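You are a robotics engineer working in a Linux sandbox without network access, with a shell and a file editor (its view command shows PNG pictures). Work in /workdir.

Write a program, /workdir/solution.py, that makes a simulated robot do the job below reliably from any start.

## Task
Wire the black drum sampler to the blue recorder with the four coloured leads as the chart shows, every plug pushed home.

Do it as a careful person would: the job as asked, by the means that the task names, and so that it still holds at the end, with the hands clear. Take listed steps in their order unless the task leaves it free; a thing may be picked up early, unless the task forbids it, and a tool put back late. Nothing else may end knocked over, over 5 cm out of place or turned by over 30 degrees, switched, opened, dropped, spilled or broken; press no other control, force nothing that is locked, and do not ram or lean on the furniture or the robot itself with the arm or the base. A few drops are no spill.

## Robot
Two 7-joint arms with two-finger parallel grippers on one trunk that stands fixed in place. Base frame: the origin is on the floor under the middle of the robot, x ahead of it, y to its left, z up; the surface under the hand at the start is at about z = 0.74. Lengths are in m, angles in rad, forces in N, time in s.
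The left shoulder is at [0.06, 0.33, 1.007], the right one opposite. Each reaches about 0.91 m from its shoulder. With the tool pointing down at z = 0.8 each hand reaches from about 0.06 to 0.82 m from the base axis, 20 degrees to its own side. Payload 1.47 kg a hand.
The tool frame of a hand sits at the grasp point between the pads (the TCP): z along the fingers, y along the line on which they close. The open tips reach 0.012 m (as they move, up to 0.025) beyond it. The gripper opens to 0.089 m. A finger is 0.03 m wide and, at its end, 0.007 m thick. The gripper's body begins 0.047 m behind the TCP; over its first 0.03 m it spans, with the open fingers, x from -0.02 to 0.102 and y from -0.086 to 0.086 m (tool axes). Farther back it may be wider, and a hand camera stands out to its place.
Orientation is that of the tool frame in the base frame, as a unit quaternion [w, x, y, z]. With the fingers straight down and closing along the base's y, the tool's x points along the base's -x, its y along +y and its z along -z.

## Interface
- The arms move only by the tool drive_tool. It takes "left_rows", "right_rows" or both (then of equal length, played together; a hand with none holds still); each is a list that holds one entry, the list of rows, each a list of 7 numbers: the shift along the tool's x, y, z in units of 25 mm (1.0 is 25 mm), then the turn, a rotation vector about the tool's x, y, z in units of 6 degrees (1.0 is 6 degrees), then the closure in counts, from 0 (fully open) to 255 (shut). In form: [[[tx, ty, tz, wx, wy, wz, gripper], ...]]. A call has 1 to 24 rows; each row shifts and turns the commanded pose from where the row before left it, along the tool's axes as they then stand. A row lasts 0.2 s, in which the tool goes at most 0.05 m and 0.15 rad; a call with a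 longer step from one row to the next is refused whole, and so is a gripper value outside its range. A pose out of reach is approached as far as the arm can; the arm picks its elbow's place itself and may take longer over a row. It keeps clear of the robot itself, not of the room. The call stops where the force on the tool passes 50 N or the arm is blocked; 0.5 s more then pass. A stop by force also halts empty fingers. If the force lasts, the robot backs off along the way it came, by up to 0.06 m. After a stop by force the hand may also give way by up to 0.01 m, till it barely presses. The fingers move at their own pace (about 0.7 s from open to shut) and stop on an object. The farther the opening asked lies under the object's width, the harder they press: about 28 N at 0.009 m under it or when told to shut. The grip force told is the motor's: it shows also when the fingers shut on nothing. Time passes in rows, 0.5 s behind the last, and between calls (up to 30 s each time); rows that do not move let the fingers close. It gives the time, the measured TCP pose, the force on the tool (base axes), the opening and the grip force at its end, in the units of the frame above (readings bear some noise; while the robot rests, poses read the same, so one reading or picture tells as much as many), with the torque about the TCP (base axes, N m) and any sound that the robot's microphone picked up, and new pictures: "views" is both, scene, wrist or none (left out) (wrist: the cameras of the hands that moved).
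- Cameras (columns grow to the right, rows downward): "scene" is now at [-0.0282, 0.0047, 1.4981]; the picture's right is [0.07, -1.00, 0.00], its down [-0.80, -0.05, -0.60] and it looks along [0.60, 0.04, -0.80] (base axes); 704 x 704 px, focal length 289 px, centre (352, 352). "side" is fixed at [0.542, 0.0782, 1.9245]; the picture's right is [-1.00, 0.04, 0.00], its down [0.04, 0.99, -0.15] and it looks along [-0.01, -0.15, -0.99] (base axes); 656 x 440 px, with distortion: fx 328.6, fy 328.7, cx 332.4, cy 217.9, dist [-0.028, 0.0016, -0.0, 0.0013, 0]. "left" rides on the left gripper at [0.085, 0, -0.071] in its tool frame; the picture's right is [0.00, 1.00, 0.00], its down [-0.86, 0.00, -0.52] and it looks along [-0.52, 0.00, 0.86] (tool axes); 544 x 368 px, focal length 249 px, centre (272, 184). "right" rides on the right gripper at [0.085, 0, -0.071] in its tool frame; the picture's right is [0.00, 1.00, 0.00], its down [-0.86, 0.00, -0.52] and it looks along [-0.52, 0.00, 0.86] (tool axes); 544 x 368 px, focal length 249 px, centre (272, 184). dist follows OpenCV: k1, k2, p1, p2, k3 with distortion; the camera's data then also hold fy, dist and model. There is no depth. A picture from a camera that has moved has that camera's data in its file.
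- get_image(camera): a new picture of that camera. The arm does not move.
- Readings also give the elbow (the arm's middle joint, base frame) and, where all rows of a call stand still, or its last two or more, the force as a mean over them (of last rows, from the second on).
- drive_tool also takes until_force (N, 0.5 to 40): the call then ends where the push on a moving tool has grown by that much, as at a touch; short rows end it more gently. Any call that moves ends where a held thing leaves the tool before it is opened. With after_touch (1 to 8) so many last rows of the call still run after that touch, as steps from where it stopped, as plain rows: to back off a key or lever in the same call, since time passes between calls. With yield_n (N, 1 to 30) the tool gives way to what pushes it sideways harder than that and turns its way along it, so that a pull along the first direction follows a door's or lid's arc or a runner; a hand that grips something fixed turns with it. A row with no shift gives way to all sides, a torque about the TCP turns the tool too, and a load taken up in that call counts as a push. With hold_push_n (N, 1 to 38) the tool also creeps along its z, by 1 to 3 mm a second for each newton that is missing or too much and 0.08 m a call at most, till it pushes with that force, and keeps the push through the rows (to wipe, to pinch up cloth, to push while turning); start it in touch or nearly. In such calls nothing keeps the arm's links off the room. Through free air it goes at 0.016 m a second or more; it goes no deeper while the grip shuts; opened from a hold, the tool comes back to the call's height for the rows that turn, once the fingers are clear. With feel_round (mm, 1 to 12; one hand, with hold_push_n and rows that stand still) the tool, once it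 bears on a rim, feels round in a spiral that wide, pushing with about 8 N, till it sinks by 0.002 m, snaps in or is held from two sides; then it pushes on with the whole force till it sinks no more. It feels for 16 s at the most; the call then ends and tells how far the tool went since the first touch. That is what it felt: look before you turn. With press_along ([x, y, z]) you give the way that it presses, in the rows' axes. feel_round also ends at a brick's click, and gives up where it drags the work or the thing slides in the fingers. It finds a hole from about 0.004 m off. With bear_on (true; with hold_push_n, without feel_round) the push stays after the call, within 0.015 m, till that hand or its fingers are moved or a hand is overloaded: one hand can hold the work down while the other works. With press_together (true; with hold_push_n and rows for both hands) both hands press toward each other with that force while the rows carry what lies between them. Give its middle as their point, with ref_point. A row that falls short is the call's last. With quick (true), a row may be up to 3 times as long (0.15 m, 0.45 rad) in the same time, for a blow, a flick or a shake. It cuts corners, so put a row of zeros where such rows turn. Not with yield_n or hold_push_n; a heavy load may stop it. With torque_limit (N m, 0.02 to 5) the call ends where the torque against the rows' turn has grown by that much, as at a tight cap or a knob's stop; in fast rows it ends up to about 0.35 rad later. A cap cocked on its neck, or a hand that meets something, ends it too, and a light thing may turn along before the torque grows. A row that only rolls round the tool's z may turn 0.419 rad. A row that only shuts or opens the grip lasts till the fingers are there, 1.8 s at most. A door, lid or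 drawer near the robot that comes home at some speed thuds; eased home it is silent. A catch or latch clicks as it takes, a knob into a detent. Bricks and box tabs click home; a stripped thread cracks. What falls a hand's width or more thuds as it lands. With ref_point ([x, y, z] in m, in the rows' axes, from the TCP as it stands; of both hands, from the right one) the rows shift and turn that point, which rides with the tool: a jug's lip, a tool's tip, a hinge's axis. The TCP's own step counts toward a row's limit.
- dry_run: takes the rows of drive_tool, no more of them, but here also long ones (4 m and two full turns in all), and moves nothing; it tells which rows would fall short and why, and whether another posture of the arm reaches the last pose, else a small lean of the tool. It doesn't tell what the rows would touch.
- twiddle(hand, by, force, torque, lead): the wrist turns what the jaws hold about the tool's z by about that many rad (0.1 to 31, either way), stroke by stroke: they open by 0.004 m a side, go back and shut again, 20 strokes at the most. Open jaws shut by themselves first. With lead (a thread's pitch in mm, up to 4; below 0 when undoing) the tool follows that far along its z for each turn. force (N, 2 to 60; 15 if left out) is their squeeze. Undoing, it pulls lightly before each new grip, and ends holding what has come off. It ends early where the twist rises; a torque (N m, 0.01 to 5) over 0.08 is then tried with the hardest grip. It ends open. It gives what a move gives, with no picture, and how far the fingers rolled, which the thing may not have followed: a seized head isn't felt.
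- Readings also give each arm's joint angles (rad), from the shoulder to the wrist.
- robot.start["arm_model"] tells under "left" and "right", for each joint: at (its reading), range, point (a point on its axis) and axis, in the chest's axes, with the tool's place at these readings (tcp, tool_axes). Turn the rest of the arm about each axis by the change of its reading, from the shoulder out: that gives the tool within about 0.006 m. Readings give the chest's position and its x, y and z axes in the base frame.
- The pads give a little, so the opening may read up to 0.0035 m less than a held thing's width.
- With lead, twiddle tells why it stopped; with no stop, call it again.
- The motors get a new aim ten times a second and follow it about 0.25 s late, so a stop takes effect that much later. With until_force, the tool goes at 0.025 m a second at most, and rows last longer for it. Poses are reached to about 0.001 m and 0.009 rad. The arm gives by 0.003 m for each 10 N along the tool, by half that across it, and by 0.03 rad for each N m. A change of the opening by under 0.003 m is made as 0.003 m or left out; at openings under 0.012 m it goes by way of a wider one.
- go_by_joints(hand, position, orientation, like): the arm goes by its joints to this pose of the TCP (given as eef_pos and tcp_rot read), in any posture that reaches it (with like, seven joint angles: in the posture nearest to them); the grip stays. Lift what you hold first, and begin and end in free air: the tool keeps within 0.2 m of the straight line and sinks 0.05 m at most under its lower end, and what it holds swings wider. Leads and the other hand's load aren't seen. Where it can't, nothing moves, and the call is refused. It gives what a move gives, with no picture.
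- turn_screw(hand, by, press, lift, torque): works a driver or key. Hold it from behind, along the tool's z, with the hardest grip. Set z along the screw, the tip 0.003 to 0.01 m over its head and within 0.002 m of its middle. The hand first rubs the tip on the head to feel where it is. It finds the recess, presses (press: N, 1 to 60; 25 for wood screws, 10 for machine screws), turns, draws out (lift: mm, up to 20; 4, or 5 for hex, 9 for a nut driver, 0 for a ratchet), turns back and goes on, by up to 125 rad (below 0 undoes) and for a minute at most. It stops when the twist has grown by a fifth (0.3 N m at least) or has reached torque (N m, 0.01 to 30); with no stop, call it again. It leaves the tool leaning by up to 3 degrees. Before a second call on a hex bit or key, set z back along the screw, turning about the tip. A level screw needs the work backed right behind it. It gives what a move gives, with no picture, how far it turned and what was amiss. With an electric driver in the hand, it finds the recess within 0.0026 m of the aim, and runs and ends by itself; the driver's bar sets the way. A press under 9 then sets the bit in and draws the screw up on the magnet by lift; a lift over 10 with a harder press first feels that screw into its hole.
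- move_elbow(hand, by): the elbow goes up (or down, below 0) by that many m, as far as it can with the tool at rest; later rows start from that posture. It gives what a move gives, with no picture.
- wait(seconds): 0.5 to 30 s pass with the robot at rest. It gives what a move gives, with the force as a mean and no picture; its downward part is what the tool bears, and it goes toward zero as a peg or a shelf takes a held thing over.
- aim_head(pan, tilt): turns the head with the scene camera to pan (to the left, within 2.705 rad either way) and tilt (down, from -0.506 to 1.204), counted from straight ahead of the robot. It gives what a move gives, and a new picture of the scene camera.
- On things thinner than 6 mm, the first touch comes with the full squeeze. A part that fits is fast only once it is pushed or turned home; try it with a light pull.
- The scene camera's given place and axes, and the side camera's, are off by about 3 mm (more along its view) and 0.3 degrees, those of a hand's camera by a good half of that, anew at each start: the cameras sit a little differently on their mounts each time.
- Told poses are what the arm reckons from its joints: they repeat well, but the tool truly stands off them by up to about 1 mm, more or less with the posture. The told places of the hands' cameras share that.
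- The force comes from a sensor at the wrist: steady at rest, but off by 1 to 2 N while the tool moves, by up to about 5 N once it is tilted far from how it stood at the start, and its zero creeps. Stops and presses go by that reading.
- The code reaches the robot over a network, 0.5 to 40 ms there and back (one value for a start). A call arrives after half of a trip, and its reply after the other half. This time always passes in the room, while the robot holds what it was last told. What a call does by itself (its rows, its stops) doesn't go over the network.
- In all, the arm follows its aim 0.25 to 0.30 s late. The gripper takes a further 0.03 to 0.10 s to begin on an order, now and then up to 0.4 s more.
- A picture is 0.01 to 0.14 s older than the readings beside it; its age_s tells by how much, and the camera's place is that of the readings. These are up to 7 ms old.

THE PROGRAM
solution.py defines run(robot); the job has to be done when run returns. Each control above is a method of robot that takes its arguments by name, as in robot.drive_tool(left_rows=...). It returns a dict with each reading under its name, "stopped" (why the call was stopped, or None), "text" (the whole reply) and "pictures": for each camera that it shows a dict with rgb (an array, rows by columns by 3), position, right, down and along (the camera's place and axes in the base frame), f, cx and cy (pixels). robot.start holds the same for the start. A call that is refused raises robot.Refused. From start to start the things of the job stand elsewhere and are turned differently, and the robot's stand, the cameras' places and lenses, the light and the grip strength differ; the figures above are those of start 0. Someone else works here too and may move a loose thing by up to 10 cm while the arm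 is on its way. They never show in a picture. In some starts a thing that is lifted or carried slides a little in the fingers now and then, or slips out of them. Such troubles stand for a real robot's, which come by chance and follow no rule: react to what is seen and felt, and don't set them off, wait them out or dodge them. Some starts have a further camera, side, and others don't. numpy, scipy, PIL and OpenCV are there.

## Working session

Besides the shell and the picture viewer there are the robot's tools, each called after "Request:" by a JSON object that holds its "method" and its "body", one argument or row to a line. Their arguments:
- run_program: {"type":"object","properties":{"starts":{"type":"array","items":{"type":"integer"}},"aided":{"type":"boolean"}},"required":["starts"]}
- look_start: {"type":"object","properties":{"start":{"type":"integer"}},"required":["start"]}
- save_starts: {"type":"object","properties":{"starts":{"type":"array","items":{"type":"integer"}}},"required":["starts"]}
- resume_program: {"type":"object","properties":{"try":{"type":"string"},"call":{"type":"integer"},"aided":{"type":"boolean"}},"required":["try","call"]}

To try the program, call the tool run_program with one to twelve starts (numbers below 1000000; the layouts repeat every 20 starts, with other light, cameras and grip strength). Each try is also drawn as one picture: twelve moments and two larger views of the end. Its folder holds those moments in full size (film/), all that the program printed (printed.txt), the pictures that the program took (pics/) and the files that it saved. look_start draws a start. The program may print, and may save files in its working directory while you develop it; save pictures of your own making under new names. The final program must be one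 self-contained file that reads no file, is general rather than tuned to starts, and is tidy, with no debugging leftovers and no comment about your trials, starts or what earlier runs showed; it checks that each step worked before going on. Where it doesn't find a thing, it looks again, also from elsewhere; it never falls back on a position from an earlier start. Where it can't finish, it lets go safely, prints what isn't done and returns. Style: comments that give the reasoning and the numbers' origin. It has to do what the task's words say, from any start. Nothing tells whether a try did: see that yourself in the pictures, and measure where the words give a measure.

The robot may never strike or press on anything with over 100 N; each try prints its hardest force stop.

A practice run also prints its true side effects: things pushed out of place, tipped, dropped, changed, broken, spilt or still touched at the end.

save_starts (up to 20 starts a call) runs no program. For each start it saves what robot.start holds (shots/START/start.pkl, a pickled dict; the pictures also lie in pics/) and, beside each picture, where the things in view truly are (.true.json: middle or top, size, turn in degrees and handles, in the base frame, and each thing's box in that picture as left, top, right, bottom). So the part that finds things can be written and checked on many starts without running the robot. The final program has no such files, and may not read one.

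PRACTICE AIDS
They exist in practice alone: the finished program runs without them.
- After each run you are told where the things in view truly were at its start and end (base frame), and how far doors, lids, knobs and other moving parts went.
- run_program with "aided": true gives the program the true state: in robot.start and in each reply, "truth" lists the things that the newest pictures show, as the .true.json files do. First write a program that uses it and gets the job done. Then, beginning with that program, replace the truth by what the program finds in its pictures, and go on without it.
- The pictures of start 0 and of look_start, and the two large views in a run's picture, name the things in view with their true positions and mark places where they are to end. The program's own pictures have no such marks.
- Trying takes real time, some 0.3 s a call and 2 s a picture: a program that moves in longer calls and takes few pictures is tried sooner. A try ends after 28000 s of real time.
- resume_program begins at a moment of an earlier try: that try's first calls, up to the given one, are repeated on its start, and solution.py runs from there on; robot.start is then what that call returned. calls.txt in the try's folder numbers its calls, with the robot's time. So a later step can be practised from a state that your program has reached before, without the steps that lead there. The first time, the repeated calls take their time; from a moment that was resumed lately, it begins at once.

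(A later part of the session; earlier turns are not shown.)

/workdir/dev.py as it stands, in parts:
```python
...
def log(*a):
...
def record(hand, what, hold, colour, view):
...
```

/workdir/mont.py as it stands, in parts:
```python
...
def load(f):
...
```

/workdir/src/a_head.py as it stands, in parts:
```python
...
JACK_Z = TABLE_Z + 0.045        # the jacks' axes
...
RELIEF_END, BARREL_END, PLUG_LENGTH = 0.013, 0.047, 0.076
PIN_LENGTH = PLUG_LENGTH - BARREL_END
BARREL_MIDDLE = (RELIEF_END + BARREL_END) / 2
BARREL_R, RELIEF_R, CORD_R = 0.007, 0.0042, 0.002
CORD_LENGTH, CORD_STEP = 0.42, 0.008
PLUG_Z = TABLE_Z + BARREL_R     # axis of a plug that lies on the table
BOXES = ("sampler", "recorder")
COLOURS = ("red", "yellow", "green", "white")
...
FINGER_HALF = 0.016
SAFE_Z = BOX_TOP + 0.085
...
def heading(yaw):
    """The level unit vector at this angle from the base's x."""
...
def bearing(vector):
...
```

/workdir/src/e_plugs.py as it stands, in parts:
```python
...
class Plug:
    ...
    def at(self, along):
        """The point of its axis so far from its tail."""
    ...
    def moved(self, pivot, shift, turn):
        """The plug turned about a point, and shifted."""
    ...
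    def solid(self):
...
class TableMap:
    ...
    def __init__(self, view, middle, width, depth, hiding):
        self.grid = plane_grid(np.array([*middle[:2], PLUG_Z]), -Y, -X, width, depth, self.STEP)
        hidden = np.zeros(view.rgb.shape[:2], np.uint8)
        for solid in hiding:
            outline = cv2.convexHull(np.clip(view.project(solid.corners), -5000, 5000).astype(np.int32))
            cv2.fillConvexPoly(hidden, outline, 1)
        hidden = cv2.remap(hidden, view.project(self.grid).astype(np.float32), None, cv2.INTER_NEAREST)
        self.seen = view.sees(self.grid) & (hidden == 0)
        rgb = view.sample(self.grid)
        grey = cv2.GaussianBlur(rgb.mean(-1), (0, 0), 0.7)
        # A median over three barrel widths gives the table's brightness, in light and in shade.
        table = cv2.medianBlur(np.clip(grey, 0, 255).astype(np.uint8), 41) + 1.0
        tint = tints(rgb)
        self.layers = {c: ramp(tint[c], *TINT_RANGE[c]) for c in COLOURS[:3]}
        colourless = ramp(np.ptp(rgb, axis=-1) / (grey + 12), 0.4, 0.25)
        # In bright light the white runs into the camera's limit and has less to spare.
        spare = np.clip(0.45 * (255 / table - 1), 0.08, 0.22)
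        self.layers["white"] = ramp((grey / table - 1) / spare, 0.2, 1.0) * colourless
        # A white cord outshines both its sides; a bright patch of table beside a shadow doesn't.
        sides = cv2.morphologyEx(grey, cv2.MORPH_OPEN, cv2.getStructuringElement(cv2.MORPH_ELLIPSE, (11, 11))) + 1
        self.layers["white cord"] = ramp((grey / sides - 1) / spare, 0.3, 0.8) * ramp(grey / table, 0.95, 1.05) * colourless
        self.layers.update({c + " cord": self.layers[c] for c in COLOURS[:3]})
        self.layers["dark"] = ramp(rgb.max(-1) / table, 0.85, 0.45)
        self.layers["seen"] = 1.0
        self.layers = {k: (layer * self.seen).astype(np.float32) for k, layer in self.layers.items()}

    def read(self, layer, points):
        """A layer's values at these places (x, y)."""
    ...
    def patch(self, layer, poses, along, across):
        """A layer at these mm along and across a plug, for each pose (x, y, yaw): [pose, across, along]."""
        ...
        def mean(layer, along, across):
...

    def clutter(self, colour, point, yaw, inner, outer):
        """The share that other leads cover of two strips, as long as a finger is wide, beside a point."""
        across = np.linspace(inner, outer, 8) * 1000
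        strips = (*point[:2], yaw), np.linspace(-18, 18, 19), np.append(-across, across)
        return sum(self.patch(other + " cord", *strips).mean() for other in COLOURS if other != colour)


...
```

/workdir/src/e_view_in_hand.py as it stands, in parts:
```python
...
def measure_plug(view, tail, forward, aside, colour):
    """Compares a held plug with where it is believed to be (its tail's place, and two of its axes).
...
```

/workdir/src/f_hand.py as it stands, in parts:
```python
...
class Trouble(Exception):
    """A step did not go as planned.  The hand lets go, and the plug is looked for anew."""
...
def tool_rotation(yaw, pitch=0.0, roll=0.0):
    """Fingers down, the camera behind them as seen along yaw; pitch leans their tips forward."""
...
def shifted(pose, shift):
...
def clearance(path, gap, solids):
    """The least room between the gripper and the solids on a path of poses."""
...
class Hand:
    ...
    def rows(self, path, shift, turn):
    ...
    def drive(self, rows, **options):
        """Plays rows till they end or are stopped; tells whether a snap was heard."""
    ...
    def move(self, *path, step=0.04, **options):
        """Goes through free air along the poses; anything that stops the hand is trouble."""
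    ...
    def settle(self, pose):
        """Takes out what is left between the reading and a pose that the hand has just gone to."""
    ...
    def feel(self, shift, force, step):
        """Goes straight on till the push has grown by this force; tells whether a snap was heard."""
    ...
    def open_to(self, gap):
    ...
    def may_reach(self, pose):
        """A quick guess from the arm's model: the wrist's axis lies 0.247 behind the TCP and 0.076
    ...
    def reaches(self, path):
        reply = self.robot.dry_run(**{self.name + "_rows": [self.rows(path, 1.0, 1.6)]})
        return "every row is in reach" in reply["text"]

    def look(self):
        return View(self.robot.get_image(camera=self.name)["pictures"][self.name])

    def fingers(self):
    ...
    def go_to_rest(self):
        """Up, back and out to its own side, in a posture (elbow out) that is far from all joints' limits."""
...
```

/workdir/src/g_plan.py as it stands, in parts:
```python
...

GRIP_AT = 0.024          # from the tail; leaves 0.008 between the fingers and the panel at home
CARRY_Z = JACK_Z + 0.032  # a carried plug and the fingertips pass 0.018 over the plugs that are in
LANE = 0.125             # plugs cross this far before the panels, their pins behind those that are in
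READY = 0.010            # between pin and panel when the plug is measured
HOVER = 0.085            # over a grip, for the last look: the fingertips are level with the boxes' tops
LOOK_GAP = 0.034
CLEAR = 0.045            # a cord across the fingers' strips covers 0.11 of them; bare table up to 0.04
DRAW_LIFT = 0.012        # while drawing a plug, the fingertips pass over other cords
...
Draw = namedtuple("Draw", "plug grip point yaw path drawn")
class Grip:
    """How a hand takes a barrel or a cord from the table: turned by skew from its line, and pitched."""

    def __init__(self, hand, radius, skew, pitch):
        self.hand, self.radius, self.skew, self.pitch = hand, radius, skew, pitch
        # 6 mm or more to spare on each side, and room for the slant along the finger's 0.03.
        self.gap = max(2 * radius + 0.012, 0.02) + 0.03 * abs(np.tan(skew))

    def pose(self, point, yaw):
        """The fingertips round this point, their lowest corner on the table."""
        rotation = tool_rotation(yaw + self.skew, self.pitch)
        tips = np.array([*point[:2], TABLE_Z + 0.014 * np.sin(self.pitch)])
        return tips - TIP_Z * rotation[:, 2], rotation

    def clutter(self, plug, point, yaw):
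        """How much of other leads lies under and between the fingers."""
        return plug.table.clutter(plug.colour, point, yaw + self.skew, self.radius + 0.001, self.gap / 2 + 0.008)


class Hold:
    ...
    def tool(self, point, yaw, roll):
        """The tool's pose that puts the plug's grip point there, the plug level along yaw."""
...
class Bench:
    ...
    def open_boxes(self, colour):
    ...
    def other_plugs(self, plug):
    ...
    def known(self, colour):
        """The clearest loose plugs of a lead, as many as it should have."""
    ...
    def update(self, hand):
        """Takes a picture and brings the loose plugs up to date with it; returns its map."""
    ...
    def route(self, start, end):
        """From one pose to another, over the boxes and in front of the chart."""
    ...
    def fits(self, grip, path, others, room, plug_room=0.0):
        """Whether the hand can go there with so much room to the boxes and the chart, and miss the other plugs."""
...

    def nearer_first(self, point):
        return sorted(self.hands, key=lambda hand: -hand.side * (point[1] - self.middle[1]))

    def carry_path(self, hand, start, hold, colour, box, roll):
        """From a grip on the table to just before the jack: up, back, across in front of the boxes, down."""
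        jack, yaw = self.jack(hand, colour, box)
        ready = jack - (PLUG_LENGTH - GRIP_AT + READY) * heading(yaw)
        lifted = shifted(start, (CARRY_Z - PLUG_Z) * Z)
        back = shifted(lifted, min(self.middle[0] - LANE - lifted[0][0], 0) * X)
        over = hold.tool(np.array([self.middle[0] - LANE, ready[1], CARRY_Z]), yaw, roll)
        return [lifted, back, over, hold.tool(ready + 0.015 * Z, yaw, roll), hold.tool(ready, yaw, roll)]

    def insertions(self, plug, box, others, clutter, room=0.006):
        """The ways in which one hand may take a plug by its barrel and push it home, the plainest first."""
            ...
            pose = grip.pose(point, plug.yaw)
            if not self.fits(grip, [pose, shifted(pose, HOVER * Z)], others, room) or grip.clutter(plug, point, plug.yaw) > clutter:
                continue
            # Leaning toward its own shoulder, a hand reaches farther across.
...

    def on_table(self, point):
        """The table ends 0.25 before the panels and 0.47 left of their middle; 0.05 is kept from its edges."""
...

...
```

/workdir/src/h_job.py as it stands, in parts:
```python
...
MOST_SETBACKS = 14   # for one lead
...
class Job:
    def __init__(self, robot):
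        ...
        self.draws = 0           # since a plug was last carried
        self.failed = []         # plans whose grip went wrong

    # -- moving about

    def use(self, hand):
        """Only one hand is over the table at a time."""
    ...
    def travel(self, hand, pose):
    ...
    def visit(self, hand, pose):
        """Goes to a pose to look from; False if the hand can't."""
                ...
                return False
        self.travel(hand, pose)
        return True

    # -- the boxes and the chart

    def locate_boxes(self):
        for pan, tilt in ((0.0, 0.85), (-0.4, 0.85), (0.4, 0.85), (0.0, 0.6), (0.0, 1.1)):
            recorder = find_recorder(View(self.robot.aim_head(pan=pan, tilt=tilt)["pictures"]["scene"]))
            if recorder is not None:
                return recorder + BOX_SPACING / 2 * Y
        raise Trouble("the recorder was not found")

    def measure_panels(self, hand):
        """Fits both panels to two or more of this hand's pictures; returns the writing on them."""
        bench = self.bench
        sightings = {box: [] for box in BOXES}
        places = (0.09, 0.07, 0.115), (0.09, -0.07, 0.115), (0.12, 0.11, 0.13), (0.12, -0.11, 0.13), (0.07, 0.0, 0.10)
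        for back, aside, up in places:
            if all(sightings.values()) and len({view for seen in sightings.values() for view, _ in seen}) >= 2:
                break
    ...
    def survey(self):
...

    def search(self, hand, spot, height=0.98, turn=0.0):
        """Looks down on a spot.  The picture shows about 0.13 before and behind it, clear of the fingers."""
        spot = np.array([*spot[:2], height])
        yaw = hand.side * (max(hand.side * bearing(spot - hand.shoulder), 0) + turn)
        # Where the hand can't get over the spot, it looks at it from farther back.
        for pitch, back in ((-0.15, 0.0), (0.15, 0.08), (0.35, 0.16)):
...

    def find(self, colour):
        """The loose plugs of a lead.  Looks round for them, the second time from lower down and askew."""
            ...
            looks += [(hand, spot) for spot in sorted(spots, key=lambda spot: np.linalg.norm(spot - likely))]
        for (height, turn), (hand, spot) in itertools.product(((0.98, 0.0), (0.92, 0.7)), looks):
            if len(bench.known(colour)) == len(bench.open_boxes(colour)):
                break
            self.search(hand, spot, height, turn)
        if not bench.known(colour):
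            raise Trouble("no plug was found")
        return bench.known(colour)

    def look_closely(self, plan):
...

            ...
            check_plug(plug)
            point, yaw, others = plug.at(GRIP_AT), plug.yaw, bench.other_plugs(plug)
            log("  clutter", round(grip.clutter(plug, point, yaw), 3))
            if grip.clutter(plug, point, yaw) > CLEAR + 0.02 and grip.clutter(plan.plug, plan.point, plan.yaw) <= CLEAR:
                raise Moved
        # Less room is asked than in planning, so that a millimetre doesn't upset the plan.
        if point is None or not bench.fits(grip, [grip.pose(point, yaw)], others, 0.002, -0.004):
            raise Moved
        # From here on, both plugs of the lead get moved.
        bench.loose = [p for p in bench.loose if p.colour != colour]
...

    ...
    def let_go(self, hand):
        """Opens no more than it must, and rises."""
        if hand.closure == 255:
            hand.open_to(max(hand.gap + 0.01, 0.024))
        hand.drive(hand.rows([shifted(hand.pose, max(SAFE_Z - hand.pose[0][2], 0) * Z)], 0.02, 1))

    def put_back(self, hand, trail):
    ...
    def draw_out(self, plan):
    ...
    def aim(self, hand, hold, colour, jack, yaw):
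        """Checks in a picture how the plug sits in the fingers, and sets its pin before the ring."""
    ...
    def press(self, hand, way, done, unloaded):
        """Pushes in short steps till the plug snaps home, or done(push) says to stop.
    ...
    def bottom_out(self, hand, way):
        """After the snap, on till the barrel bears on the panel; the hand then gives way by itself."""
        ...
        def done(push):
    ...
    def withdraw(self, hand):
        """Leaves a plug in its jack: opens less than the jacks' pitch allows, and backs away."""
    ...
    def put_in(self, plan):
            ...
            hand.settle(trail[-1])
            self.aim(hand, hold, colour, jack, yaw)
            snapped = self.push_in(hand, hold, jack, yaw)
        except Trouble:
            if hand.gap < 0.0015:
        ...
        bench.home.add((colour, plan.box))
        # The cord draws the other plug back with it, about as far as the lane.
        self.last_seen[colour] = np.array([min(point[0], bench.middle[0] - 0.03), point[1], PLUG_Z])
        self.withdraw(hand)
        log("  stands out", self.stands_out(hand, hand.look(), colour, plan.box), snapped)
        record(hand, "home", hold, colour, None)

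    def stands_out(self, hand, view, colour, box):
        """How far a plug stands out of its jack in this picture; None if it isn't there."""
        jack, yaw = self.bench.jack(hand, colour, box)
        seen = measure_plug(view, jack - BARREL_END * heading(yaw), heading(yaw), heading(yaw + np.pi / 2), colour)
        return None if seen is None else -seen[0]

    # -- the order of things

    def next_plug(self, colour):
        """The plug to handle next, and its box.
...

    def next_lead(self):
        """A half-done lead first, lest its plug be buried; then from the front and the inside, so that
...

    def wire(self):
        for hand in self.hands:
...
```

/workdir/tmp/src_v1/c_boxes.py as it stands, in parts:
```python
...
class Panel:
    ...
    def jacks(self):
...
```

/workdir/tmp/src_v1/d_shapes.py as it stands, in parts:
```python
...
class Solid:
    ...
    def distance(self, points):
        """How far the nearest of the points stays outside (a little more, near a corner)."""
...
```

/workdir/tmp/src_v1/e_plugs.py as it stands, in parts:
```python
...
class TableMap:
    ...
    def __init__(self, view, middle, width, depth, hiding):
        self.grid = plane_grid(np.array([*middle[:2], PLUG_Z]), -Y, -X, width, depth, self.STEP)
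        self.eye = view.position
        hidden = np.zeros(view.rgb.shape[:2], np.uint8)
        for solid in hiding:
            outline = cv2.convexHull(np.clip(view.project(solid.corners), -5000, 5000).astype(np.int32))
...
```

```bash
cd /workdir && cat src/c_boxes.py
```

```text
# ---------------------------------------------------------------------------------------------
# The two boxes and the chart

class Panel:
    """A box's front with its row of four jacks, numbered from the left."""

    def __init__(self, x, y, z, yaw):
        self.middle = np.array([x, y, z])
        self.yaw = yaw
        self.inward = heading(yaw)
        self.left = heading(yaw + np.pi / 2)

    def jack(self, index):
        return self.middle + (1.5 - index) * JACK_PITCH * self.left

    def jacks(self):
        return np.array([self.jack(i) for i in range(4)])


def find_recorder(view):
    """The middle of the recorder's front, to a few cm, from its blue; None if it isn't seen."""
    step = 0.003
    grid = plane_grid(np.array([0.62, 0.0, JACK_Z]), -Y, -X, 1.3, 0.7, step)
    blue = ((tints(view.sample(grid))["blue"] > 0.27) & view.sees(grid)).astype(np.uint8)
    # Closing joins what lettering and glare cut apart.
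    blue = cv2.morphologyEx(blue, cv2.MORPH_OPEN, np.ones((2, 2)))
    blue = cv2.morphologyEx(blue, cv2.MORPH_CLOSE, np.ones((7, 7)))
    _, _, stats, _ = cv2.connectedComponentsWithStats(blue)
    for column, row, width, height, area in sorted(stats[1:].tolist(), key=lambda s: -s[4]):
        if 0.7 < width * step / BOX_WIDTH < 1.5 and area * step ** 2 > 0.004:
            # The blob's near edge is the box's foot, which lies lower than the plane of the grid.
            foot = view.project(grid[row + height - 1, column + width // 2])
            return view.on_level(foot, TABLE_Z) + (JACK_Z - TABLE_Z) * Z
    return None


def ring_shape(radius):
    """The brightness of a jack's ring at these distances from its middle."""
    ring = ramp(radius, HOLE_R - 0.001, HOLE_R + 0.001) * ramp(radius, RING_R + 0.001, RING_R - 0.001)
    return ring.astype(np.float32)


def ring_match(grey, step):
    """Correlation of a straightened picture of a panel with a jack's ring, at every pixel."""
    half = int(round(1.3 * RING_R / step))
    ring = ring_shape(np.hypot(*np.mgrid[-half:half + 1, -half:half + 1]) * step)
    return np.pad(cv2.matchTemplate(grey, ring, cv2.TM_CCOEFF_NORMED), half, constant_values=-1)


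def peak_point(score, grid, row, column):
    """The point in space of a peak of the score, between the pixels (top of a parabola)."""
    point = grid[row, column].copy()
    for dr, dc in ((1, 0), (0, 1)):
        before, here, after = (score[row + k * dr, column + k * dc] for k in (-1, 0, 1))
        shift = 0.5 * (before - after) / min(before - 2 * here + after, -1e-6)
        point += np.clip(shift, -1, 1) * (grid[row + dr, column + dc] - grid[row, column])
    return point


def find_jack_rows(view, about):
    """The pixels of each whole row of four jacks near this point, by the box's name."""
    step = 0.0005
    grid = plane_grid(about, -Y, -Z, 0.56, 0.11, step)
    score = ring_match(view.sample(grid).mean(-1), step)
    peaks = (score == ndimage.maximum_filter(score, 21)) & (score > 0.55) & view.sees(grid)
    pixels = np.array([view.project(peak_point(score, grid, r, c)) for r, c in zip(*np.nonzero(peaks))])
    quality = score[peaks]
    if len(pixels) < 4:
        return {}
    # At the jacks' height, a true row is straight and has the jacks' pitch; letters don't.
    points = view.on_level(pixels, JACK_Z)
    rows = {}
    for first, last in itertools.permutations(range(len(points)), 2):
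        span = points[first] - points[last]
        if abs(np.linalg.norm(span) - 3 * JACK_PITCH) > 0.005 or span[1] < 2.6 * JACK_PITCH:
            continue
        expected = points[first] - np.outer(np.arange(4) / 3, span)
        distance = np.linalg.norm(expected[:, None] - points[None], axis=-1)
        if distance.min(1).max() > 0.004:
            continue
        members = distance.argmin(1)
        paint = np.median(view.sample((expected[1:] + expected[:-1]) / 2), axis=0)
        name = "recorder" if tints(paint)["blue"] > 0.27 else "sampler"
        if name not in rows or quality[members].mean() > rows[name][0]:
            rows[name] = quality[members].mean(), pixels[members]
    return {name: row[1] for name, row in rows.items()}


def fit_panel(sightings):
    """The panel that explains these (view, four pixels) pairs best."""
    def misfit(pose):
        jacks = Panel(*pose).jacks()
        errors = [(view.project(jacks) - pixels).ravel() for view, pixels in sightings]
        # The known height steadies the depth: 2 mm (the camera's error) counts as half a pixel.
        return np.append(np.concatenate(errors), (pose[2] - JACK_Z) / 0.004)

    view, pixels = sightings[0]
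    start = np.append(view.on_level(pixels, JACK_Z).mean(0), 0.0)
    return Panel(*least_squares(misfit, start, x_scale=[0.001, 0.001, 0.001, 0.01]).x)


def glyph(ink):
    """The writing in a patch of ink strengths, cut out and stretched to one size; or None."""
    labels, count = ndimage.label(ink > 0.45 * np.percentile(ink, 98))
    sizes = np.bincount(labels.ravel())
    sizes[0] = 0
    if count == 0:
        return None
    rows, columns = np.nonzero(sizes[labels] > 0.12 * sizes.max())
    cut = ink[rows.min():rows.max() + 1, columns.min():columns.max() + 1].astype(np.float32)
    cut = cv2.GaussianBlur(cv2.resize(cut, (64, 24), interpolation=cv2.INTER_AREA), (0, 0), 1.5)
    cut -= cut.mean()
    return cut / (np.linalg.norm(cut) + 1e-9)


def panel_labels(view, panel):
    """The white writing over each of the four jacks."""
    labels = []
    for jack in panel.jacks():
        grid = plane_grid(jack + 0.0205 * Z, -panel.left, -Z, JACK_PITCH - 0.001, 0.019, 0.0004)
        grey = view.sample(grid).mean(-1)
        labels.append(glyph(grey - np.percentile(grey, 25)))
    return labels


def match_writing(on_chart, on_panel):
    """For each text of the chart the jack with the same text; None unless that is clear."""
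    if any(g is None for g in on_chart + on_panel):
        return None
    likeness = np.array([[np.sum(a * b) for b in on_panel] for a in on_chart])
    totals = sorted((likeness[range(4), order].sum(), order) for order in itertools.permutations(range(4)))
    (second, _), (best, order) = totals[-2:]
    return order if best > 1.4 and best - second > 0.2 else None


def read_chart(view, about, labels):
    """Reads the chart that stands near this point.

    Each row has the name of a sampler jack, a bar in a lead's colour and the number of a
    recorder jack.  Names and numbers are told by their likeness to the writing on the panels.
    Returns ({colour: {box: jack index}}, middle of the bars), or None.
    """
    step = 0.001
    up = Z * np.cos(CHART_LEAN) + X * np.sin(CHART_LEAN)
    grid = plane_grid(about, -Y, -up, 0.76, 0.36, step)
    rgb = view.sample(grid)
    tint = tints(rgb)
    bars = {}
    for colour in COLOURS[:3]:
        _, _, stats, _ = cv2.connectedComponentsWithStats((tint[colour] > 0.2).astype(np.uint8))
        fitting = [s for s in stats[1:] if 0.13 < s[2] * step < 0.3 and s[3] * step < 0.05]
        if not fitting:
            return None
        column, row, width, height, _ = max(fitting, key=lambda s: s[4])
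        bars[colour] = column, column + width, row + height / 2
    left, right, _ = np.median(list(bars.values()), axis=0)
    length = right - left
    grey = rgb.mean(-1).astype(np.float32)
    ink = 1 - grey / (cv2.morphologyEx(grey, cv2.MORPH_CLOSE, np.ones((21, 21))) + 1)

    def strip(row, pitch, start, end):
        """The ink of a row between two places that are counted in bar lengths from the bar's left."""
        return ink[max(int(row - 0.48 * pitch), 0):int(row + 0.48 * pitch),
                   max(int(left + start * length), 0):int(left + end * length)]

    # The white bar is only outlined.  It is the row that fills a gap between the coloured ones,
    # or else the neighbouring row that has a number.
    levels = sorted(bar[2] for bar in bars.values())
    pitch = np.diff(levels).min()
    free = [row for row in (levels[0] - pitch, levels[0] + pitch, levels[1] + pitch, levels[2] + pitch)
            if np.abs(row - np.array(levels)).min() > 0.5 * pitch and pitch < row < len(ink) - pitch]
    if not free:
        return None
    rows = {colour: bar[2] for colour, bar in bars.items()}
    rows["white"] = max(free, key=lambda row: (strip(row, pitch, 1.05, 1.3) > 0.3).any(1).sum())
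    names = match_writing([glyph(strip(rows[c], 0.8 * pitch, -0.62, -0.03)) for c in COLOURS], labels["sampler"])
    numbers = match_writing([glyph(strip(rows[c], pitch, 1.05, 1.27)) for c in COLOURS], labels["recorder"])
    if names is None or numbers is None:
        return None
    wiring = {c: {"sampler": names[i], "recorder": numbers[i]} for i, c in enumerate(COLOURS)}
    # The bars' true length tells how far along the ray the chart stands.
    seen = grid[int(np.mean(list(rows.values()))), int(left + length / 2)]
    return wiring, view.position + (seen - view.position) * BAR_LENGTH / (length * step)
```

```bash
cd /workdir && grep -h "dry_run" runs/015_start10/log.txt | cut -c1-170 | awk 'NR%5==1'; python3 - <<'E'
import pickle
d=pickle.load(open('shots/0/start.pkl','rb'))
for h in ('left','right'):
    m=d['arm_model'][h]
    print(h,[ (j['range']) for j in (m['joints'] if 'joints' in m else m)] if isinstance(m,(list,dict)) else m)
E
python3 pic.py 015_start10 tmp/m.png 3 0.9 34 316 350 368 375 380
```

```text
 922.5 #758    > dry_run right hand would fall short: row 2, 3, 4, 5, 6, 7, 8 (row 2: joint 7 at its end (1 is at the shoulder); short by 0.047 m and 0.122 rad; another p
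 922.5 #763    > dry_run right hand would fall short: row 2, 3, 4, 5, 8 (row 2: joint 7 at its end (1 is at the shoulder); short by 0.04 m and 0.087 rad; another posture 
 922.5 #768    > dry_run right hand would fall short: row 2, 3, 4, 5, 6, 7, 8 (row 2: joint 7 at its end (1 is at the shoulder); short by 0.052 m and 0.14 rad; another po
 922.5 #773    > dry_run right hand would fall short: row 2, 3, 4, 5 (row 2: joint 7 at its end (1 is at the shoulder); short by 0.02 m and 0.052 rad; another posture of 
 922.5 #778    > dry_run right hand would fall short: row 2, 3, 4, 5, 6, 7, 8 (row 2: joint 7 at its end (1 is at the shoulder); short by 0.052 m and 0.14 rad; another po
 934.8 #789    > dry_run right hand would fall short: row 2, 3, 4, 5 (row 2: joint 7 at its end (1 is at the shoulder); short by 0.027 m and 0.07 rad; another posture of 
 934.8 #794    > dry_run right hand would fall short: row 2, 3, 4, 5, 6, 7, 8 (row 2: joint 7 at its end (1 is at the shoulder); short by 0.045 m and 0.105 rad; another p
 965.4 #818    > dry_run right hand would fall short: row 2, 3, 4, 5, 6 (row 2: joint 7 at its end (1 is at the shoulder); short by 0.027 m and 0.192 rad; another postureTraceback (most recent call last):
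  File "<stdin>", line 5, in <module>
TypeError: string indices must be integers, not 'str'
```

View /workdir/tmp/m.png

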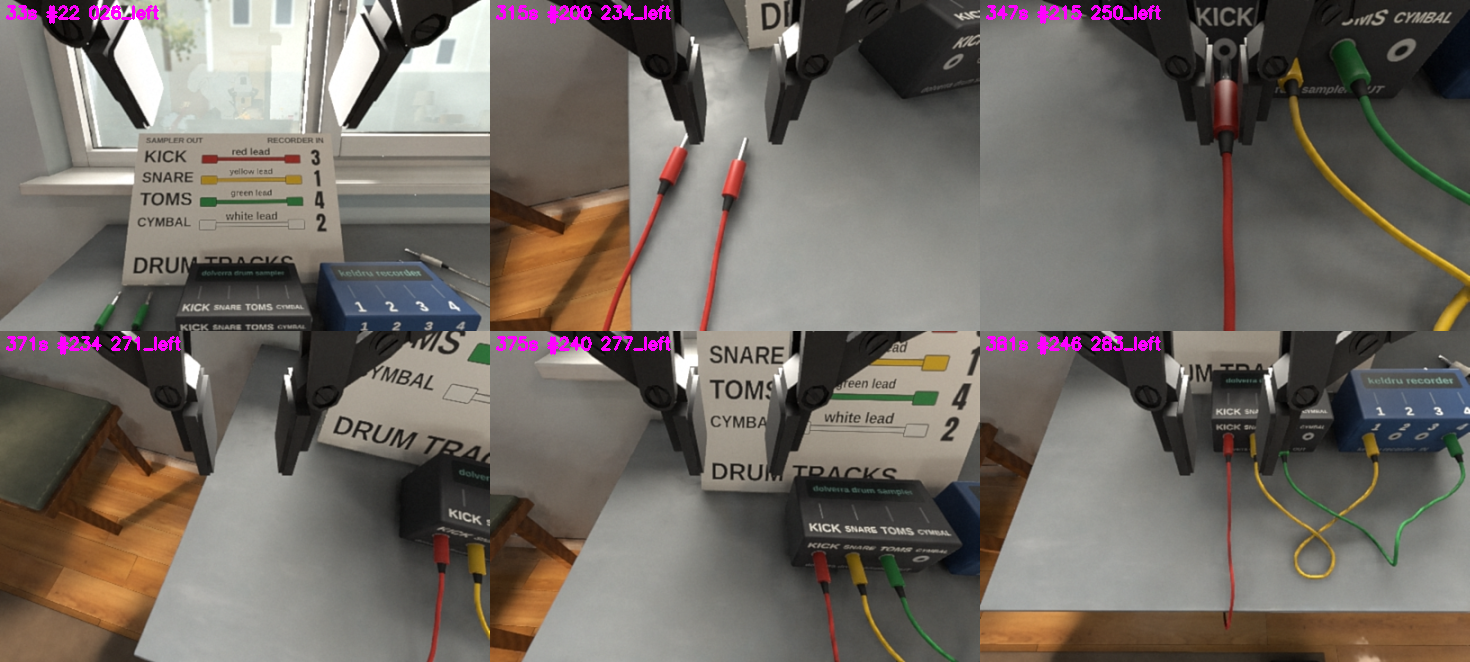

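```bash
cd /workdir && cp -r src tmp/src_v2 && python3 - <<'E'
import re
def sub(f, a, b):
    s=open(f).read(); assert s.count(a)==1, (f, a, s.count(a)); open(f,'w').write(s.replace(a,b))

sub('src/a_head.py', "BARREL_R, RELIEF_R, CORD_R = 0.007, 0.0042, 0.002", "BARREL_R, PIN_R, CORD_R = 0.007, 0.0032, 0.002")

# --- table map
sub('src/e_plugs.py', '''        hidden = np.zeros(view.rgb.shape[:2], np.uint8)
''', '''        self.eye = view.position
        hidden = np.zeros(view.rgb.shape[:2], np.uint8)
''')
sub('src/e_plugs.py', '''    def clutter(self, colour, point, yaw, inner, outer):
        """The share that other leads cover of two strips, as long as a finger is wide, beside a point."""
        across = np.linspace(inner, outer, 8) * 1000
        strips = (*point[:2], yaw), np.linspace(-18, 18, 19), np.append(-across, across)
        return sum(self.patch(other + " cord", *strips).mean() for other in COLOURS if other != colour)
''', '''    def clutter(self, colour, point, yaw, inner, outer, heights):
        """The share that other leads cover of two strips, as long as a finger is wide, beside a point.

        The worst of these heights counts; what lies higher shows farther from the camera.
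        """
        places = [(*(point + (point - self.eye) * h / (self.eye[2] - PLUG_Z - h))[:2], yaw) for h in heights]
        across = np.linspace(inner, outer, 8) * 1000
        strips = places, np.linspace(-18, 18, 19), np.append(-across, across)
        return sum(self.patch(other + " cord", *strips).mean((1, 2)).max() for other in COLOURS if other != colour)
''')

# --- plans
f='src/g_plan.py'
sub(f, '''GRIP_AT = 0.024          # from the tail; leaves 0.008 between the fingers and the panel at home
''', '''GRIP_AT = 0.024          # from the tail; leaves 0.008 between the fingers and the panel at home
PIN_AT = 0.067           # a grip on the pin stays 0.004 off the barrel
''')
sub(f, '''LANE = 0.125             # plugs cross this far before the panels, their pins behind those that are in
''', '')
sub(f, '''    """How a hand takes a barrel or a cord from the table: turned by skew from its line, and pitched."""''',
       '''    """How a hand takes a barrel, pin or cord from the table: turned by skew from its line, and pitched."""''')
sub(f, '''
    def clutter(self, plug, point, yaw):
        """How much of other leads lies under and between the fingers."""
        return plug.table.clutter(plug.colour, point, yaw + self.skew, self.radius + 0.001, self.gap / 2 + 0.008)
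''', '')
sub(f, '''    def nearer_first(self, point):''', '''    def among_cords(self, colour, point):
        """Whether other leads hang about this place: they spread 0.05 beyond the outermost jacks."""
        return abs(point[1] - self.middle[1]) < 0.215 and any(other != colour for other, _ in self.home)

    def clutter(self, grip, colour, table, point, yaw):
        """How much of other leads lies, or hangs, where the fingers come down."""
        heights = np.arange(0, JACK_Z - PLUG_Z, 0.009) if self.among_cords(colour, point) else [0]
        return table.clutter(colour, point, yaw + grip.skew, grip.radius + 0.001, grip.gap / 2 + 0.008, heights)

    def edge_room(self, point):
        """How far a point lies inside the table, which ends 0.25 before the panels and 0.47 left of their middle."""
        return min(point[0] - self.middle[0] + 0.25, self.middle[1] + 0.47 - point[1])

    def nearer_first(self, point):''')
sub(f, '''        lifted = shifted(start, (CARRY_Z - PLUG_Z) * Z)
        back = shifted(lifted, min(self.middle[0] - LANE - lifted[0][0], 0) * X)
        over = hold.tool(np.array([self.middle[0] - LANE, ready[1], CARRY_Z]), yaw, roll)
''', '''        # A lead's first plug keeps close to the boxes, lest its loop go over the table's edge and pull
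        # the other plug after it.  The second one crosses with its pin behind the plugs that are in.
        lane = self.middle[0] - (0.09 if len(self.open_boxes(colour)) == 2 else 0.125)
        lifted = shifted(start, (CARRY_Z - PLUG_Z) * Z)
        back = shifted(lifted, min(lane - lifted[0][0], 0) * X)
        over = hold.tool(np.array([lane, ready[1], CARRY_Z]), yaw, roll)
''')
sub(f, '''            if not self.fits(grip, [pose, shifted(pose, HOVER * Z)], others, room) or grip.clutter(plug, point, plug.yaw) > clutter:
''', '''            if (not self.fits(grip, [pose, shifted(pose, HOVER * Z)], others, room)
                    or self.clutter(grip, plug.colour, plug.table, point, plug.yaw) > clutter):
''')
s=open(f).read()
s=s[:s.index('    def on_table(self, point):')]+'''    def handles(self, plug, clutter):
        """Where a plug may be drawn by: (length of cord between fingers and plug, radius, point, yaw).

        Among other cords only the barrel will do: it is so thick that the fingers pinch nothing else.
        """
        barrel = 0.0, BARREL_R, plug.at(GRIP_AT), plug.yaw
        if clutter > CLEAR:
            return [barrel]
        cord = plug.table.cord(plug)
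        return [barrel, (0.0, PIN_R, plug.at(PIN_AT), plug.yaw)] + [
            (CORD_STEP * i, CORD_R, cord[i], bearing(cord[i - 2] - cord[i + 2])) for i in range(4, len(cord) - 2, 2)]

    def draws(self, plug, box, others, clutter):
        """The ways to draw a plug to where it can be taken; short ways, and grips close to the plug, first.

        The cord is stiff and the plug slides easily, so it goes along much as if it were fixed to the
        fingers.  That holds for any way within 0.05 of the plug, and farther off for a pull.
        """
        colour, handles = plug.colour, self.handles(plug, clutter)
        anchors = [self.jack(self.hands[0], colour, b)[0] - BARREL_END * X for b in BOXES if (colour, b) in self.home]
        plugged = self.plugged(0.0)
        open_spot = self.middle + (-0.08, 0.3 * np.sign(plug.middle[1] - self.middle[1]), 0)
        halfway = []

        @functools.lru_cache(maxsize=None)
        def grips(handle):
            _, radius, point, yaw = handles[handle]
            skews = (0, 0.35, -0.35, 0.7, -0.7) if radius == CORD_R else (0, 0.35, -0.35)
            found = [Grip(hand, radius, skew + flip, pitch) for skew, flip, pitch, hand
                     in itertools.product(skews, (0, np.pi), (0, 0.14), self.nearer_first(point))]
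            return [grip for grip in found if self.clutter(grip, colour, plug.table, point, yaw) <= clutter
                    and self.fits(grip, [grip.pose(point, yaw)], others, 0.008)][:8]

        def plan(handle, shift, turn, drawn):
            point, yaw = handles[handle][2:]
            # Cords that lie on the table are passed just over them, those that hang at carrying height.
            high = any(self.among_cords(colour, point + part * shift) for part in (0, 1))
            lift = (CARRY_Z - PLUG_Z if high else DRAW_LIFT) * Z
            for grip in grips(handle):
                start, end = grip.pose(point, yaw), grip.pose(point + shift, yaw + turn)
                path = [start, shifted(start, lift), shifted(end, lift), end, shifted(end, HOVER * Z)]
                if self.fits(grip, path, [], 0.006) and clearance(path, grip.gap, plugged) > 0:
                    yield Draw(plug, grip, point, yaw, path, drawn)
                    break

        # A pull is better than a push: away from the plug's middle, and for the barrel forward.
        options = [(length + 0.5 * behind + 0.07 * abs(turn) + 0.02 * abs(way), handle,
                    length * heading((bearing(point - plug.middle) if behind else plug.yaw) + way), turn)
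                   for handle, (behind, _, point, _) in enumerate(handles) if grips(handle)
                   for length in (0.04, 0.07, 0.1, 0.14, 0.18, 0.23)
                   for way in (np.arange(-5, 7) * np.pi / 6 if behind < 0.05 else np.arange(-2, 3) * 0.3)
                   for turn in ((0, 0.8, -0.8, 1.6, -1.6) if behind < 0.05 else (0,))]
        for _, handle, shift, turn in sorted(options, key=lambda option: option[0]):
            behind, _, point, _ = handles[handle]
            drawn = plug.moved(point, shift, turn)
            # With the lead's other plug in, the cord up to the fingers keeps 0.08 of slack.
            taut = any(np.linalg.norm(point + shift - a) > max(CORD_LENGTH - behind - 0.08, np.linalg.norm(point - a))
                       for a in anchors)
            # Nothing comes within 0.05 of the table's edge, or gets farther out than the leads lie.
            if (taut or min(map(self.edge_room, (point + shift, drawn.at(0), drawn.at(BARREL_END)))) < 0.05
                    or abs(drawn.middle[1] - self.middle[1]) > 0.42):
                continue
            swept = np.array([plug.moved(point, part * shift, part * turn).at(along)
                              for part in np.linspace(0.2, 1, 9) for along in np.linspace(0, PLUG_LENGTH, 5)])
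            if min(solid.distance(swept) for solid in self.solids) < 0:
                continue
            # The plug's new place is only a guess, so it needs room to spare.
            if (all(solid.distance(swept) > 0.005 for solid in others)
                    and any(self.insertions(drawn, box, others, CLEAR, 0.025))):
                yield from plan(handle, shift, turn, drawn)
            else:
                halfway.append((np.linalg.norm(drawn.middle - open_spot) + 0.05 * abs(drawn.yaw), handle, shift, turn, drawn))
        # Where one draw won't do, the first brings the plug as near as it can to the open table.
        for _, *option in sorted(halfway, key=lambda option: option[0]):
            yield from plan(*option)

'''
open(f,'w').write(s)

sub('src/f_hand.py', '''        reply = self.robot.dry_run(**{self.name + "_rows": [self.rows(path, 1.0, 1.6)]})
        return "every row is in reach" in reply["text"]
''', '''        try:
            reply = self.robot.dry_run(**{self.name + "_rows": [self.rows(path, 1.0, 1.6)]})
        except self.robot.Refused:
            return False
        return "every row is in reach" in reply["text"]
''')

# --- job
f='src/h_job.py'
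sub(f, '''        self.failed = []         # plans whose grip went wrong
''', '''        self.failed = []         # plans whose grip went wrong
        self.seated = {}         # by (colour, box): the hand that put the plug in, and its pose for a plug at home
''')
sub(f, '''        self.travel(hand, pose)
        return True

    # -- the boxes''', '''        try:
            self.travel(hand, pose)
        except Trouble:
            return False
        return True

    def look_down(self, hand, spot, height, turn=0.0):
        """Brings a hand over a spot.  Its picture then shows about 0.1 before and behind it, clear of the fingers."""
        spot = np.array([*spot[:2], height])
        yaw = hand.side * (max(hand.side * bearing(spot - hand.shoulder), 0) + turn)
        # Where the hand can't get over the spot, it looks at it from farther back.
        for pitch, back in ((-0.15, 0.0), (0.15, 0.08), (0.35, 0.16)):
            pose = spot - back * heading(yaw), tool_rotation(yaw, pitch)
            if hand.may_reach(pose) and clearance([pose], LOOK_GAP, self.bench.solids) > 0.03 and self.visit(hand, pose):
                hand.open_to(LOOK_GAP)
                return True
        return False

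    # -- the boxes''')
s=open(f).read()
a=s.index('    def search(self, hand, spot'); b=s.index('    def find(self, colour)')
s=s[:a]+'''    def search(self, hand, spot, height=0.98, turn=0.0):
        if self.look_down(hand, spot, height, turn):
            self.bench.update(hand)

'''+s[b:]
open(f,'w').write(s)
sub(f, '''        for (height, turn), (hand, spot) in itertools.product(((0.98, 0.0), (0.92, 0.7)), looks):
            if len(bench.known(colour)) == len(bench.open_boxes(colour)):
                break
            self.search(hand, spot, height, turn)
        if not bench.known(colour):
''', '''        for count, ((height, turn), (hand, spot)) in enumerate(itertools.product(((0.98, 0.0), (0.92, 0.7)), looks)):
            # After three looks one plug will do: its hidden mate may well come out when it is moved.
            if len(bench.known(colour)) >= (len(bench.open_boxes(colour)) if count < 3 else 1):
                break
            self.search(hand, spot, height, turn)
        if not bench.known(colour):
            self.setbacks[colour] += MOST_SETBACKS / 3
''')
sub(f, '''            point, yaw, others = plug.at(GRIP_AT), plug.yaw, bench.other_plugs(plug)
            log("  clutter", round(grip.clutter(plug, point, yaw), 3))
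            if grip.clutter(plug, point, yaw) > CLEAR + 0.02 and grip.clutter(plan.plug, plan.point, plan.yaw) <= CLEAR:
                raise Moved
        # Less room is asked than in planning, so that a millimetre doesn't upset the plan.
        if point is None or not bench.fits(grip, [grip.pose(point, yaw)], others, 0.002, -0.004):
            raise Moved
''', '''            point, yaw, others = plug.at(PIN_AT if grip.radius == PIN_R else GRIP_AT), plug.yaw, bench.other_plugs(plug)
        # Less room is asked than in planning, so that a millimetre doesn't upset the plan.
        if point is None or not bench.fits(grip, [grip.pose(point, yaw)], others, 0.002, -0.004):
            raise Moved
        planned = bench.clutter(grip, colour, plan.plug.table, plan.point, plan.yaw)
        log("  clutter", round(planned, 3), round(bench.clutter(grip, colour, table, point, yaw), 3))
        if planned <= CLEAR < bench.clutter(grip, colour, table, point, yaw) - 0.02:
            self.failed.append(plan)
            raise Moved
''')
sub(f, '''        """Opens no more than it must, and rises."""
        if hand.closure == 255:
            hand.open_to(max(hand.gap + 0.01, 0.024))
        hand.drive(hand.rows([shifted(hand.pose, max(SAFE_Z - hand.pose[0][2], 0) * Z)], 0.02, 1))
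''', '''        """Opens no more than it must, and rises.  A cord that has caught on a finger gets slack to drop off."""
        if hand.closure == 255:
            hand.open_to(max(hand.gap + 0.01, 0.024))
        for gap in (0.05, 0.01, 0.07):
            if hand.pose[0][2] < SAFE_Z:
                hand.feel((SAFE_Z + 0.002 - hand.pose[0][2]) * Z, 5, 0.01)
            if hand.pose[0][2] >= SAFE_Z:
                break
            log("  HOOKED", hand.pose[0], hand.force)
            hand.feel((-0.02, np.clip(self.bench.middle[1] - hand.pose[0][1], -0.03, 0.03), -0.02), 5, 0.01)
            hand.open_to(gap)
''')
sub(f, '''        self.withdraw(hand)
        log("  stands out", self.stands_out(hand, hand.look(), colour, plan.box), snapped)
        record(hand, "home", hold, colour, None)

    def stands_out(self, hand, view, colour, box):
        """How far a plug stands out of its jack in this picture; None if it isn't there."""
        jack, yaw = self.bench.jack(hand, colour, box)
        seen = measure_plug(view, jack - BARREL_END * heading(yaw), heading(yaw), heading(yaw + np.pi / 2), colour)
        return None if seen is None else -seen[0]
''', '''        self.seated[colour, plan.box] = hand, shifted(ready, (READY + PIN_LENGTH) * heading(yaw))
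        self.withdraw(hand)
        if not snapped:
            self.press_home(colour, plan.box, 0.008)

    # -- making sure

    def press_home(self, colour, box, out):
        """Presses a plug that stands out by about so much.  The fingers shut on its relief and bear on
        the barrel's shoulder, so nothing rests on their friction."""
        bench, (hand, home) = self.bench, self.seated[colour, box]
        way = heading(bench.jack(hand, colour, box)[1])
        pose = shifted(home, -(GRIP_AT - RELIEF_END + FINGER_HALF + 0.002 + out) * way)
        above = shifted(pose, -0.04 * pose[1][:, 2])
        self.travel(hand, above)
        hand.open_to(0.024)
        hand.settle(above)
        hand.move(pose, until_force=5)
        hand.open_to(0.0)
        log("  PRESS HOME", colour, box, out, "gap", hand.gap)
        if hand.gap < 0.0015:
            bench.home.remove((colour, box))
            self.last_seen[colour] = pose[0]
        else:
            unloaded = hand.force
            snapped = hand.feel((out + 0.015) * way, 5, 0.002) or self.press(hand, way, lambda push: push > 28, unloaded)
            log("  pressed", snapped, (hand.pose[0] - pose[0]) @ way)
            if snapped:
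                self.bottom_out(hand, way)
            else:
                hand.move(shifted(hand.pose, -0.008 * way), step=0.004)
        self.withdraw(hand)

    def doubtful(self, hand, box):
        """The plugs of a box that aren't seen to be home, with how far they seem to stand out."""
        bench = self.bench
        unsure = {colour: 0.004 for colour in COLOURS if (colour, box) in bench.home}
        colours = list(unsure)
        for height, turn in ((0.93, 0.0), (0.95, 0.4)):
            if not unsure or not self.look_down(hand, bench.panels[hand][box].middle, height, turn):
                continue
            view, out = hand.look(), {}
            for colour in colours:
                jack, yaw = bench.jack(hand, colour, box)
                seen = measure_plug(view, jack - BARREL_END * heading(yaw), heading(yaw), heading(yaw + np.pi / 2), colour)
                if seen is not None:
                    out[colour] = -seen[0]
            # The camera's error, up to 3 mm, is the same for all plugs in the picture.
            bias = np.clip(np.median(list(out.values()) or 0), -0.003, 0.003)
            log("inspect", box, {c: round(v * 1000, 1) for c, v in out.items()})
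            unsure.update({colour: out[colour] - bias for colour in unsure if colour in out})
            unsure = {colour: far for colour, far in unsure.items() if far > 0.0015}
        return unsure
''')
sub(f, '''            self.aim(hand, hold, colour, jack, yaw)
''', '''            self.aim(hand, hold, colour, jack, yaw)
            ready = hand.pose
''')
sub(f, '''        # The cord draws the other plug back with it, about as far as the lane.
        self.last_seen[colour] = np.array([min(point[0], bench.middle[0] - 0.03), point[1], PLUG_Z])
''', '''        # The cord draws the other plug back with it, about as far as the panels.
        self.last_seen[colour] = np.array([min(point[0], bench.middle[0]), point[1], PLUG_Z])
''')
s=open(f).read()
a=s.index('    def next_plug(self, colour)'); b=s.index('    def next_lead(self)')
s=s[:a]+'''    def next_plugs(self, colour):
        """The lead's loose plugs, the one to be handled first in front; and the box for it.

        The inner plug goes first, to the nearer box.  The other one then stays out on the open
        table, away from the cords that hang before the boxes.  But a plug that its cord could pull
        over the table's edge doesn't wait, and one that lies among hanging cords does.
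        """
        bench = self.bench
        plugs, boxes = self.find(colour), bench.open_boxes(colour)
        side = np.sign(np.mean([p.middle[1] for p in plugs]) - bench.middle[1])
        plugs.sort(key=lambda p: (min(bench.edge_room(p.at(-0.08)), 0.0), bench.among_cords(colour, p.middle),
                                  side * p.middle[1]), reverse=self.draws % 6 >= 3)
        return plugs, boxes[0] if side > 0 else boxes[-1]

    def choose(self, plugs, box):
        """The best plan that hasn't failed already and is in reach; or None."""
        bench = self.bench
        ways = [(plug, plans, CLEAR) for plug in plugs for plans in (bench.insertions, bench.draws)]
        ways += [(plug, plans, 1) for plans in (bench.draws, bench.insertions) for plug in plugs]
        # What still looks like clutter after four draws may be only glare.
        if self.draws >= 4:
            ways.insert(1, ways.pop())
        for plug, plans, clutter in ways:
            untried = (plan for plan in plans(plug, box, bench.other_plugs(plug), clutter)
                       if not any(type(plan) is type(f) and np.linalg.norm(plan.point - f.point) < 0.012 for f in self.failed))
            for plan in itertools.islice(untried, 20):
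                hand = plan.grip.hand
                self.use(hand)
                if hand.reaches(bench.route(hand.pose, shifted(plan.path[0], HOVER * Z)) + plan.path):
                    log(plug.colour, box, type(plan).__name__, clutter, hand.name, "at", plug.middle[:2] - bench.middle[:2], round(plug.yaw, 2), "skew", round(plan.grip.skew, 2), "pitch", plan.grip.pitch, "along %.3f" % ((plan.point - plug.at(0)) @ heading(plug.yaw)), getattr(plan, "roll", ""))
                    return plan
                log("  dry run fails")
        return None

    def work_on(self, colour):
        """One step with a lead: puts a plug in, or draws it to where that can be done."""
        plugs, box = self.next_plugs(colour)
        plan = self.choose(plugs, box)
        if isinstance(plan, Insertion):
            self.put_in(plan)
            plan.grip.hand.go_to_rest()
        elif plan:
            self.draws += 1
            self.setbacks[colour] += 0.4
            self.draw_out(plan)
        else:
            # Fingers or a box may have hidden its cord: another look, each time from another side.
            plug = plugs[0]
            self.bench.loose.remove(plug)
            self.last_seen[colour], self.failed = plug.middle, []
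            self.search(self.bench.nearer_first(plug.middle)[0], plug.at(-0.04), 0.95, 0.6 * (int(self.setbacks[colour]) % 3))
            raise Trouble("no way was found to take the plug")

'''+s[b:]
a=s.index('    def wire(self):')
s=s[:a]+'''    def recover(self):
        for hand in self.hands:
            if not hand.resting:
                self.let_go(hand)
                hand.go_to_rest()

    def wire(self):
        while colour := self.next_lead():
            try:
                self.work_on(colour)
            except Moved:
                log("  moved")
                self.setbacks[colour] += 0.3
            except Trouble as trouble:
                print(f"{colour} lead: {trouble}; trying again")
                log("TROUBLE", colour, trouble)
                self.setbacks[colour] += 1
                self.recover()

    def make_sure(self):
        """A tug on a cord may have drawn a plug out again.  Presses those in doubt; returns them."""
        unsure = [(colour, box, out) for hand, box in zip(self.hands, BOXES)
                  for colour, out in self.doubtful(hand, box).items()]
        for plug in unsure:
            try:
                self.press_home(*plug)
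            except Trouble as trouble:
                log("TROUBLE", plug, trouble)
                self.recover()
        return unsure

    def run(self):
        bench, unsure = self.bench, []
        try:
            self.survey()
            for hand, x in itertools.product(self.hands, (-0.07, 0.13)):
                self.search(hand, bench.middle + (x, hand.side * 0.33, 0))
            self.last_seen = {plug.colour: plug.middle for plug in bench.loose}
            log("known", [len(bench.known(c)) for c in COLOURS])
            for _ in range(3):
                self.wire()
                unsure = self.make_sure()
                if not unsure:
                    break
        except (Trouble, self.robot.Refused) as trouble:
            print(trouble)
            self.recover()
        for hand in self.hands:
            hand.go_to_rest()
        for colour in COLOURS:
            for box in bench.open_boxes(colour):
                print(f"Not done: the {colour} lead is not in the {box}.")
        for colour, box, _ in unsure:
            print(f"Not sure: the {colour} plug at the {box} was not seen to be home.")


def run(robot):
    Job(robot).run()
'''
open(f,'w').write(s)
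E
./build.sh && python3 t_plan.py 2>&1 | cut -c1-200
```

```text
0 4.1s r r Y[ d7 [-10  -7] sk0.0 t0.8] Y[c d7 [ 3 -2] sk0.0 t0.0] G[ d3 [-7 -2] sk-0.3 t0.0] g(0,0,-0.25) w w
1 1.6s r r(0,0,-0.25) Y[ d8 [-13   5] sk0.3 t0.0] y(0,0,0.25) G[ d3 [-7 -2] sk0.0 t0.0] g(0,0,-0.5) w(0,0.14,0) w(0,0.14,0)
2 2.2s r r Y[ d3 [-4  1] sk0.0 t0.0] y G[ d3 [-4  0] sk0.0 t0.0] g(0,0,-0.25) W[ d7 [ 7 -1] sk0.3 t0.0] w
3 1.3s R[c d5 [-4  0] sk3.1 t0.0] r(0.2,0,0) Y[ d3 [-4  1] sk0.0 t0.0] y g g(0,0,-0.25) w w
4 4.0s r r Y[ d7 [-12  -8] sk0.3 t0.0] y g(0,0.14,0) g w w
5 1.0s r r y(0.4,0.28,0) y g G[c d5 [-3 -2] sk0.0 t0.0] w w
6 1.9s r r y(0.4,0.14,0) y G[ d3 [-7 -2] sk-0.3 t0.0] g(0,0,-0.25) w(-0.4,0,0) w(-0.4,0,0)
7 0.6s r r(0,0,-0.5) y(0,0.28,0) Y[c d3 [-4  0] sk0.0 t0.0] g g(-0.2,0,-0.5) w w
8 1.4s R[c d8 [-3 -2] sk0.0 t0.0] R[c d3 [-4  0] sk0.0 t0.0] y y g g W[c d3 [-3 -2] sk3.1 t0.0] w
9 0.1s r r y y(0,0,0.25) g g w w
10 1.1s r(0.2,0,0) r(0.4,0,-0.25) y(0,0,0.25) y(0,0.28,0.5) g g(0,0,-0.25) W[ d5 [-3 -2] sk0.0 t0.0] W[ d8 [-5 -5] sk-0.3 t0.0]
11 0.1s r(0,0.14,0) r y y g g w w
12 0.5s r r(0.2,0.14,0) Y[ d14 [-16  -7] sk0.7 t0.0] y(0.2,0.28,0.25) g g(0,0,-0.5) w(0,0.14,0) w(0,0.14,0.25)
13 0.7s r r y(0.2,0,0) Y[c d7 [4 0] sk0.3 t0.0] g g(0,0,-0.25) w w
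14 0.1s r r(0.2,0,0) y(0.2,0.14,0) y(0,0,0.25) g(0,0.14,0) g w w
15 0.1s r r y y g(-0.4,0.28,0) g w w
16 1.2s r r y(0.2,0.28,0) y G[ d3 [-7  1] sk0.0 t0.0] g(0,0,-0.25) w w
17 0.1s r r(0,0,-0.25) y y g g(0,0,-0.25) w w
18 0.6s r(0,0.28,0) r(0,0.14,0) y y(0,0,0.25) g G[c d3 [-4  1] sk0.0 t0.0] w(-0.2,0.14,0) w(-0.4,0.28,0)
19 0.1s r r(0.2,0,0) y(0.2,0,0) y g g w w
```

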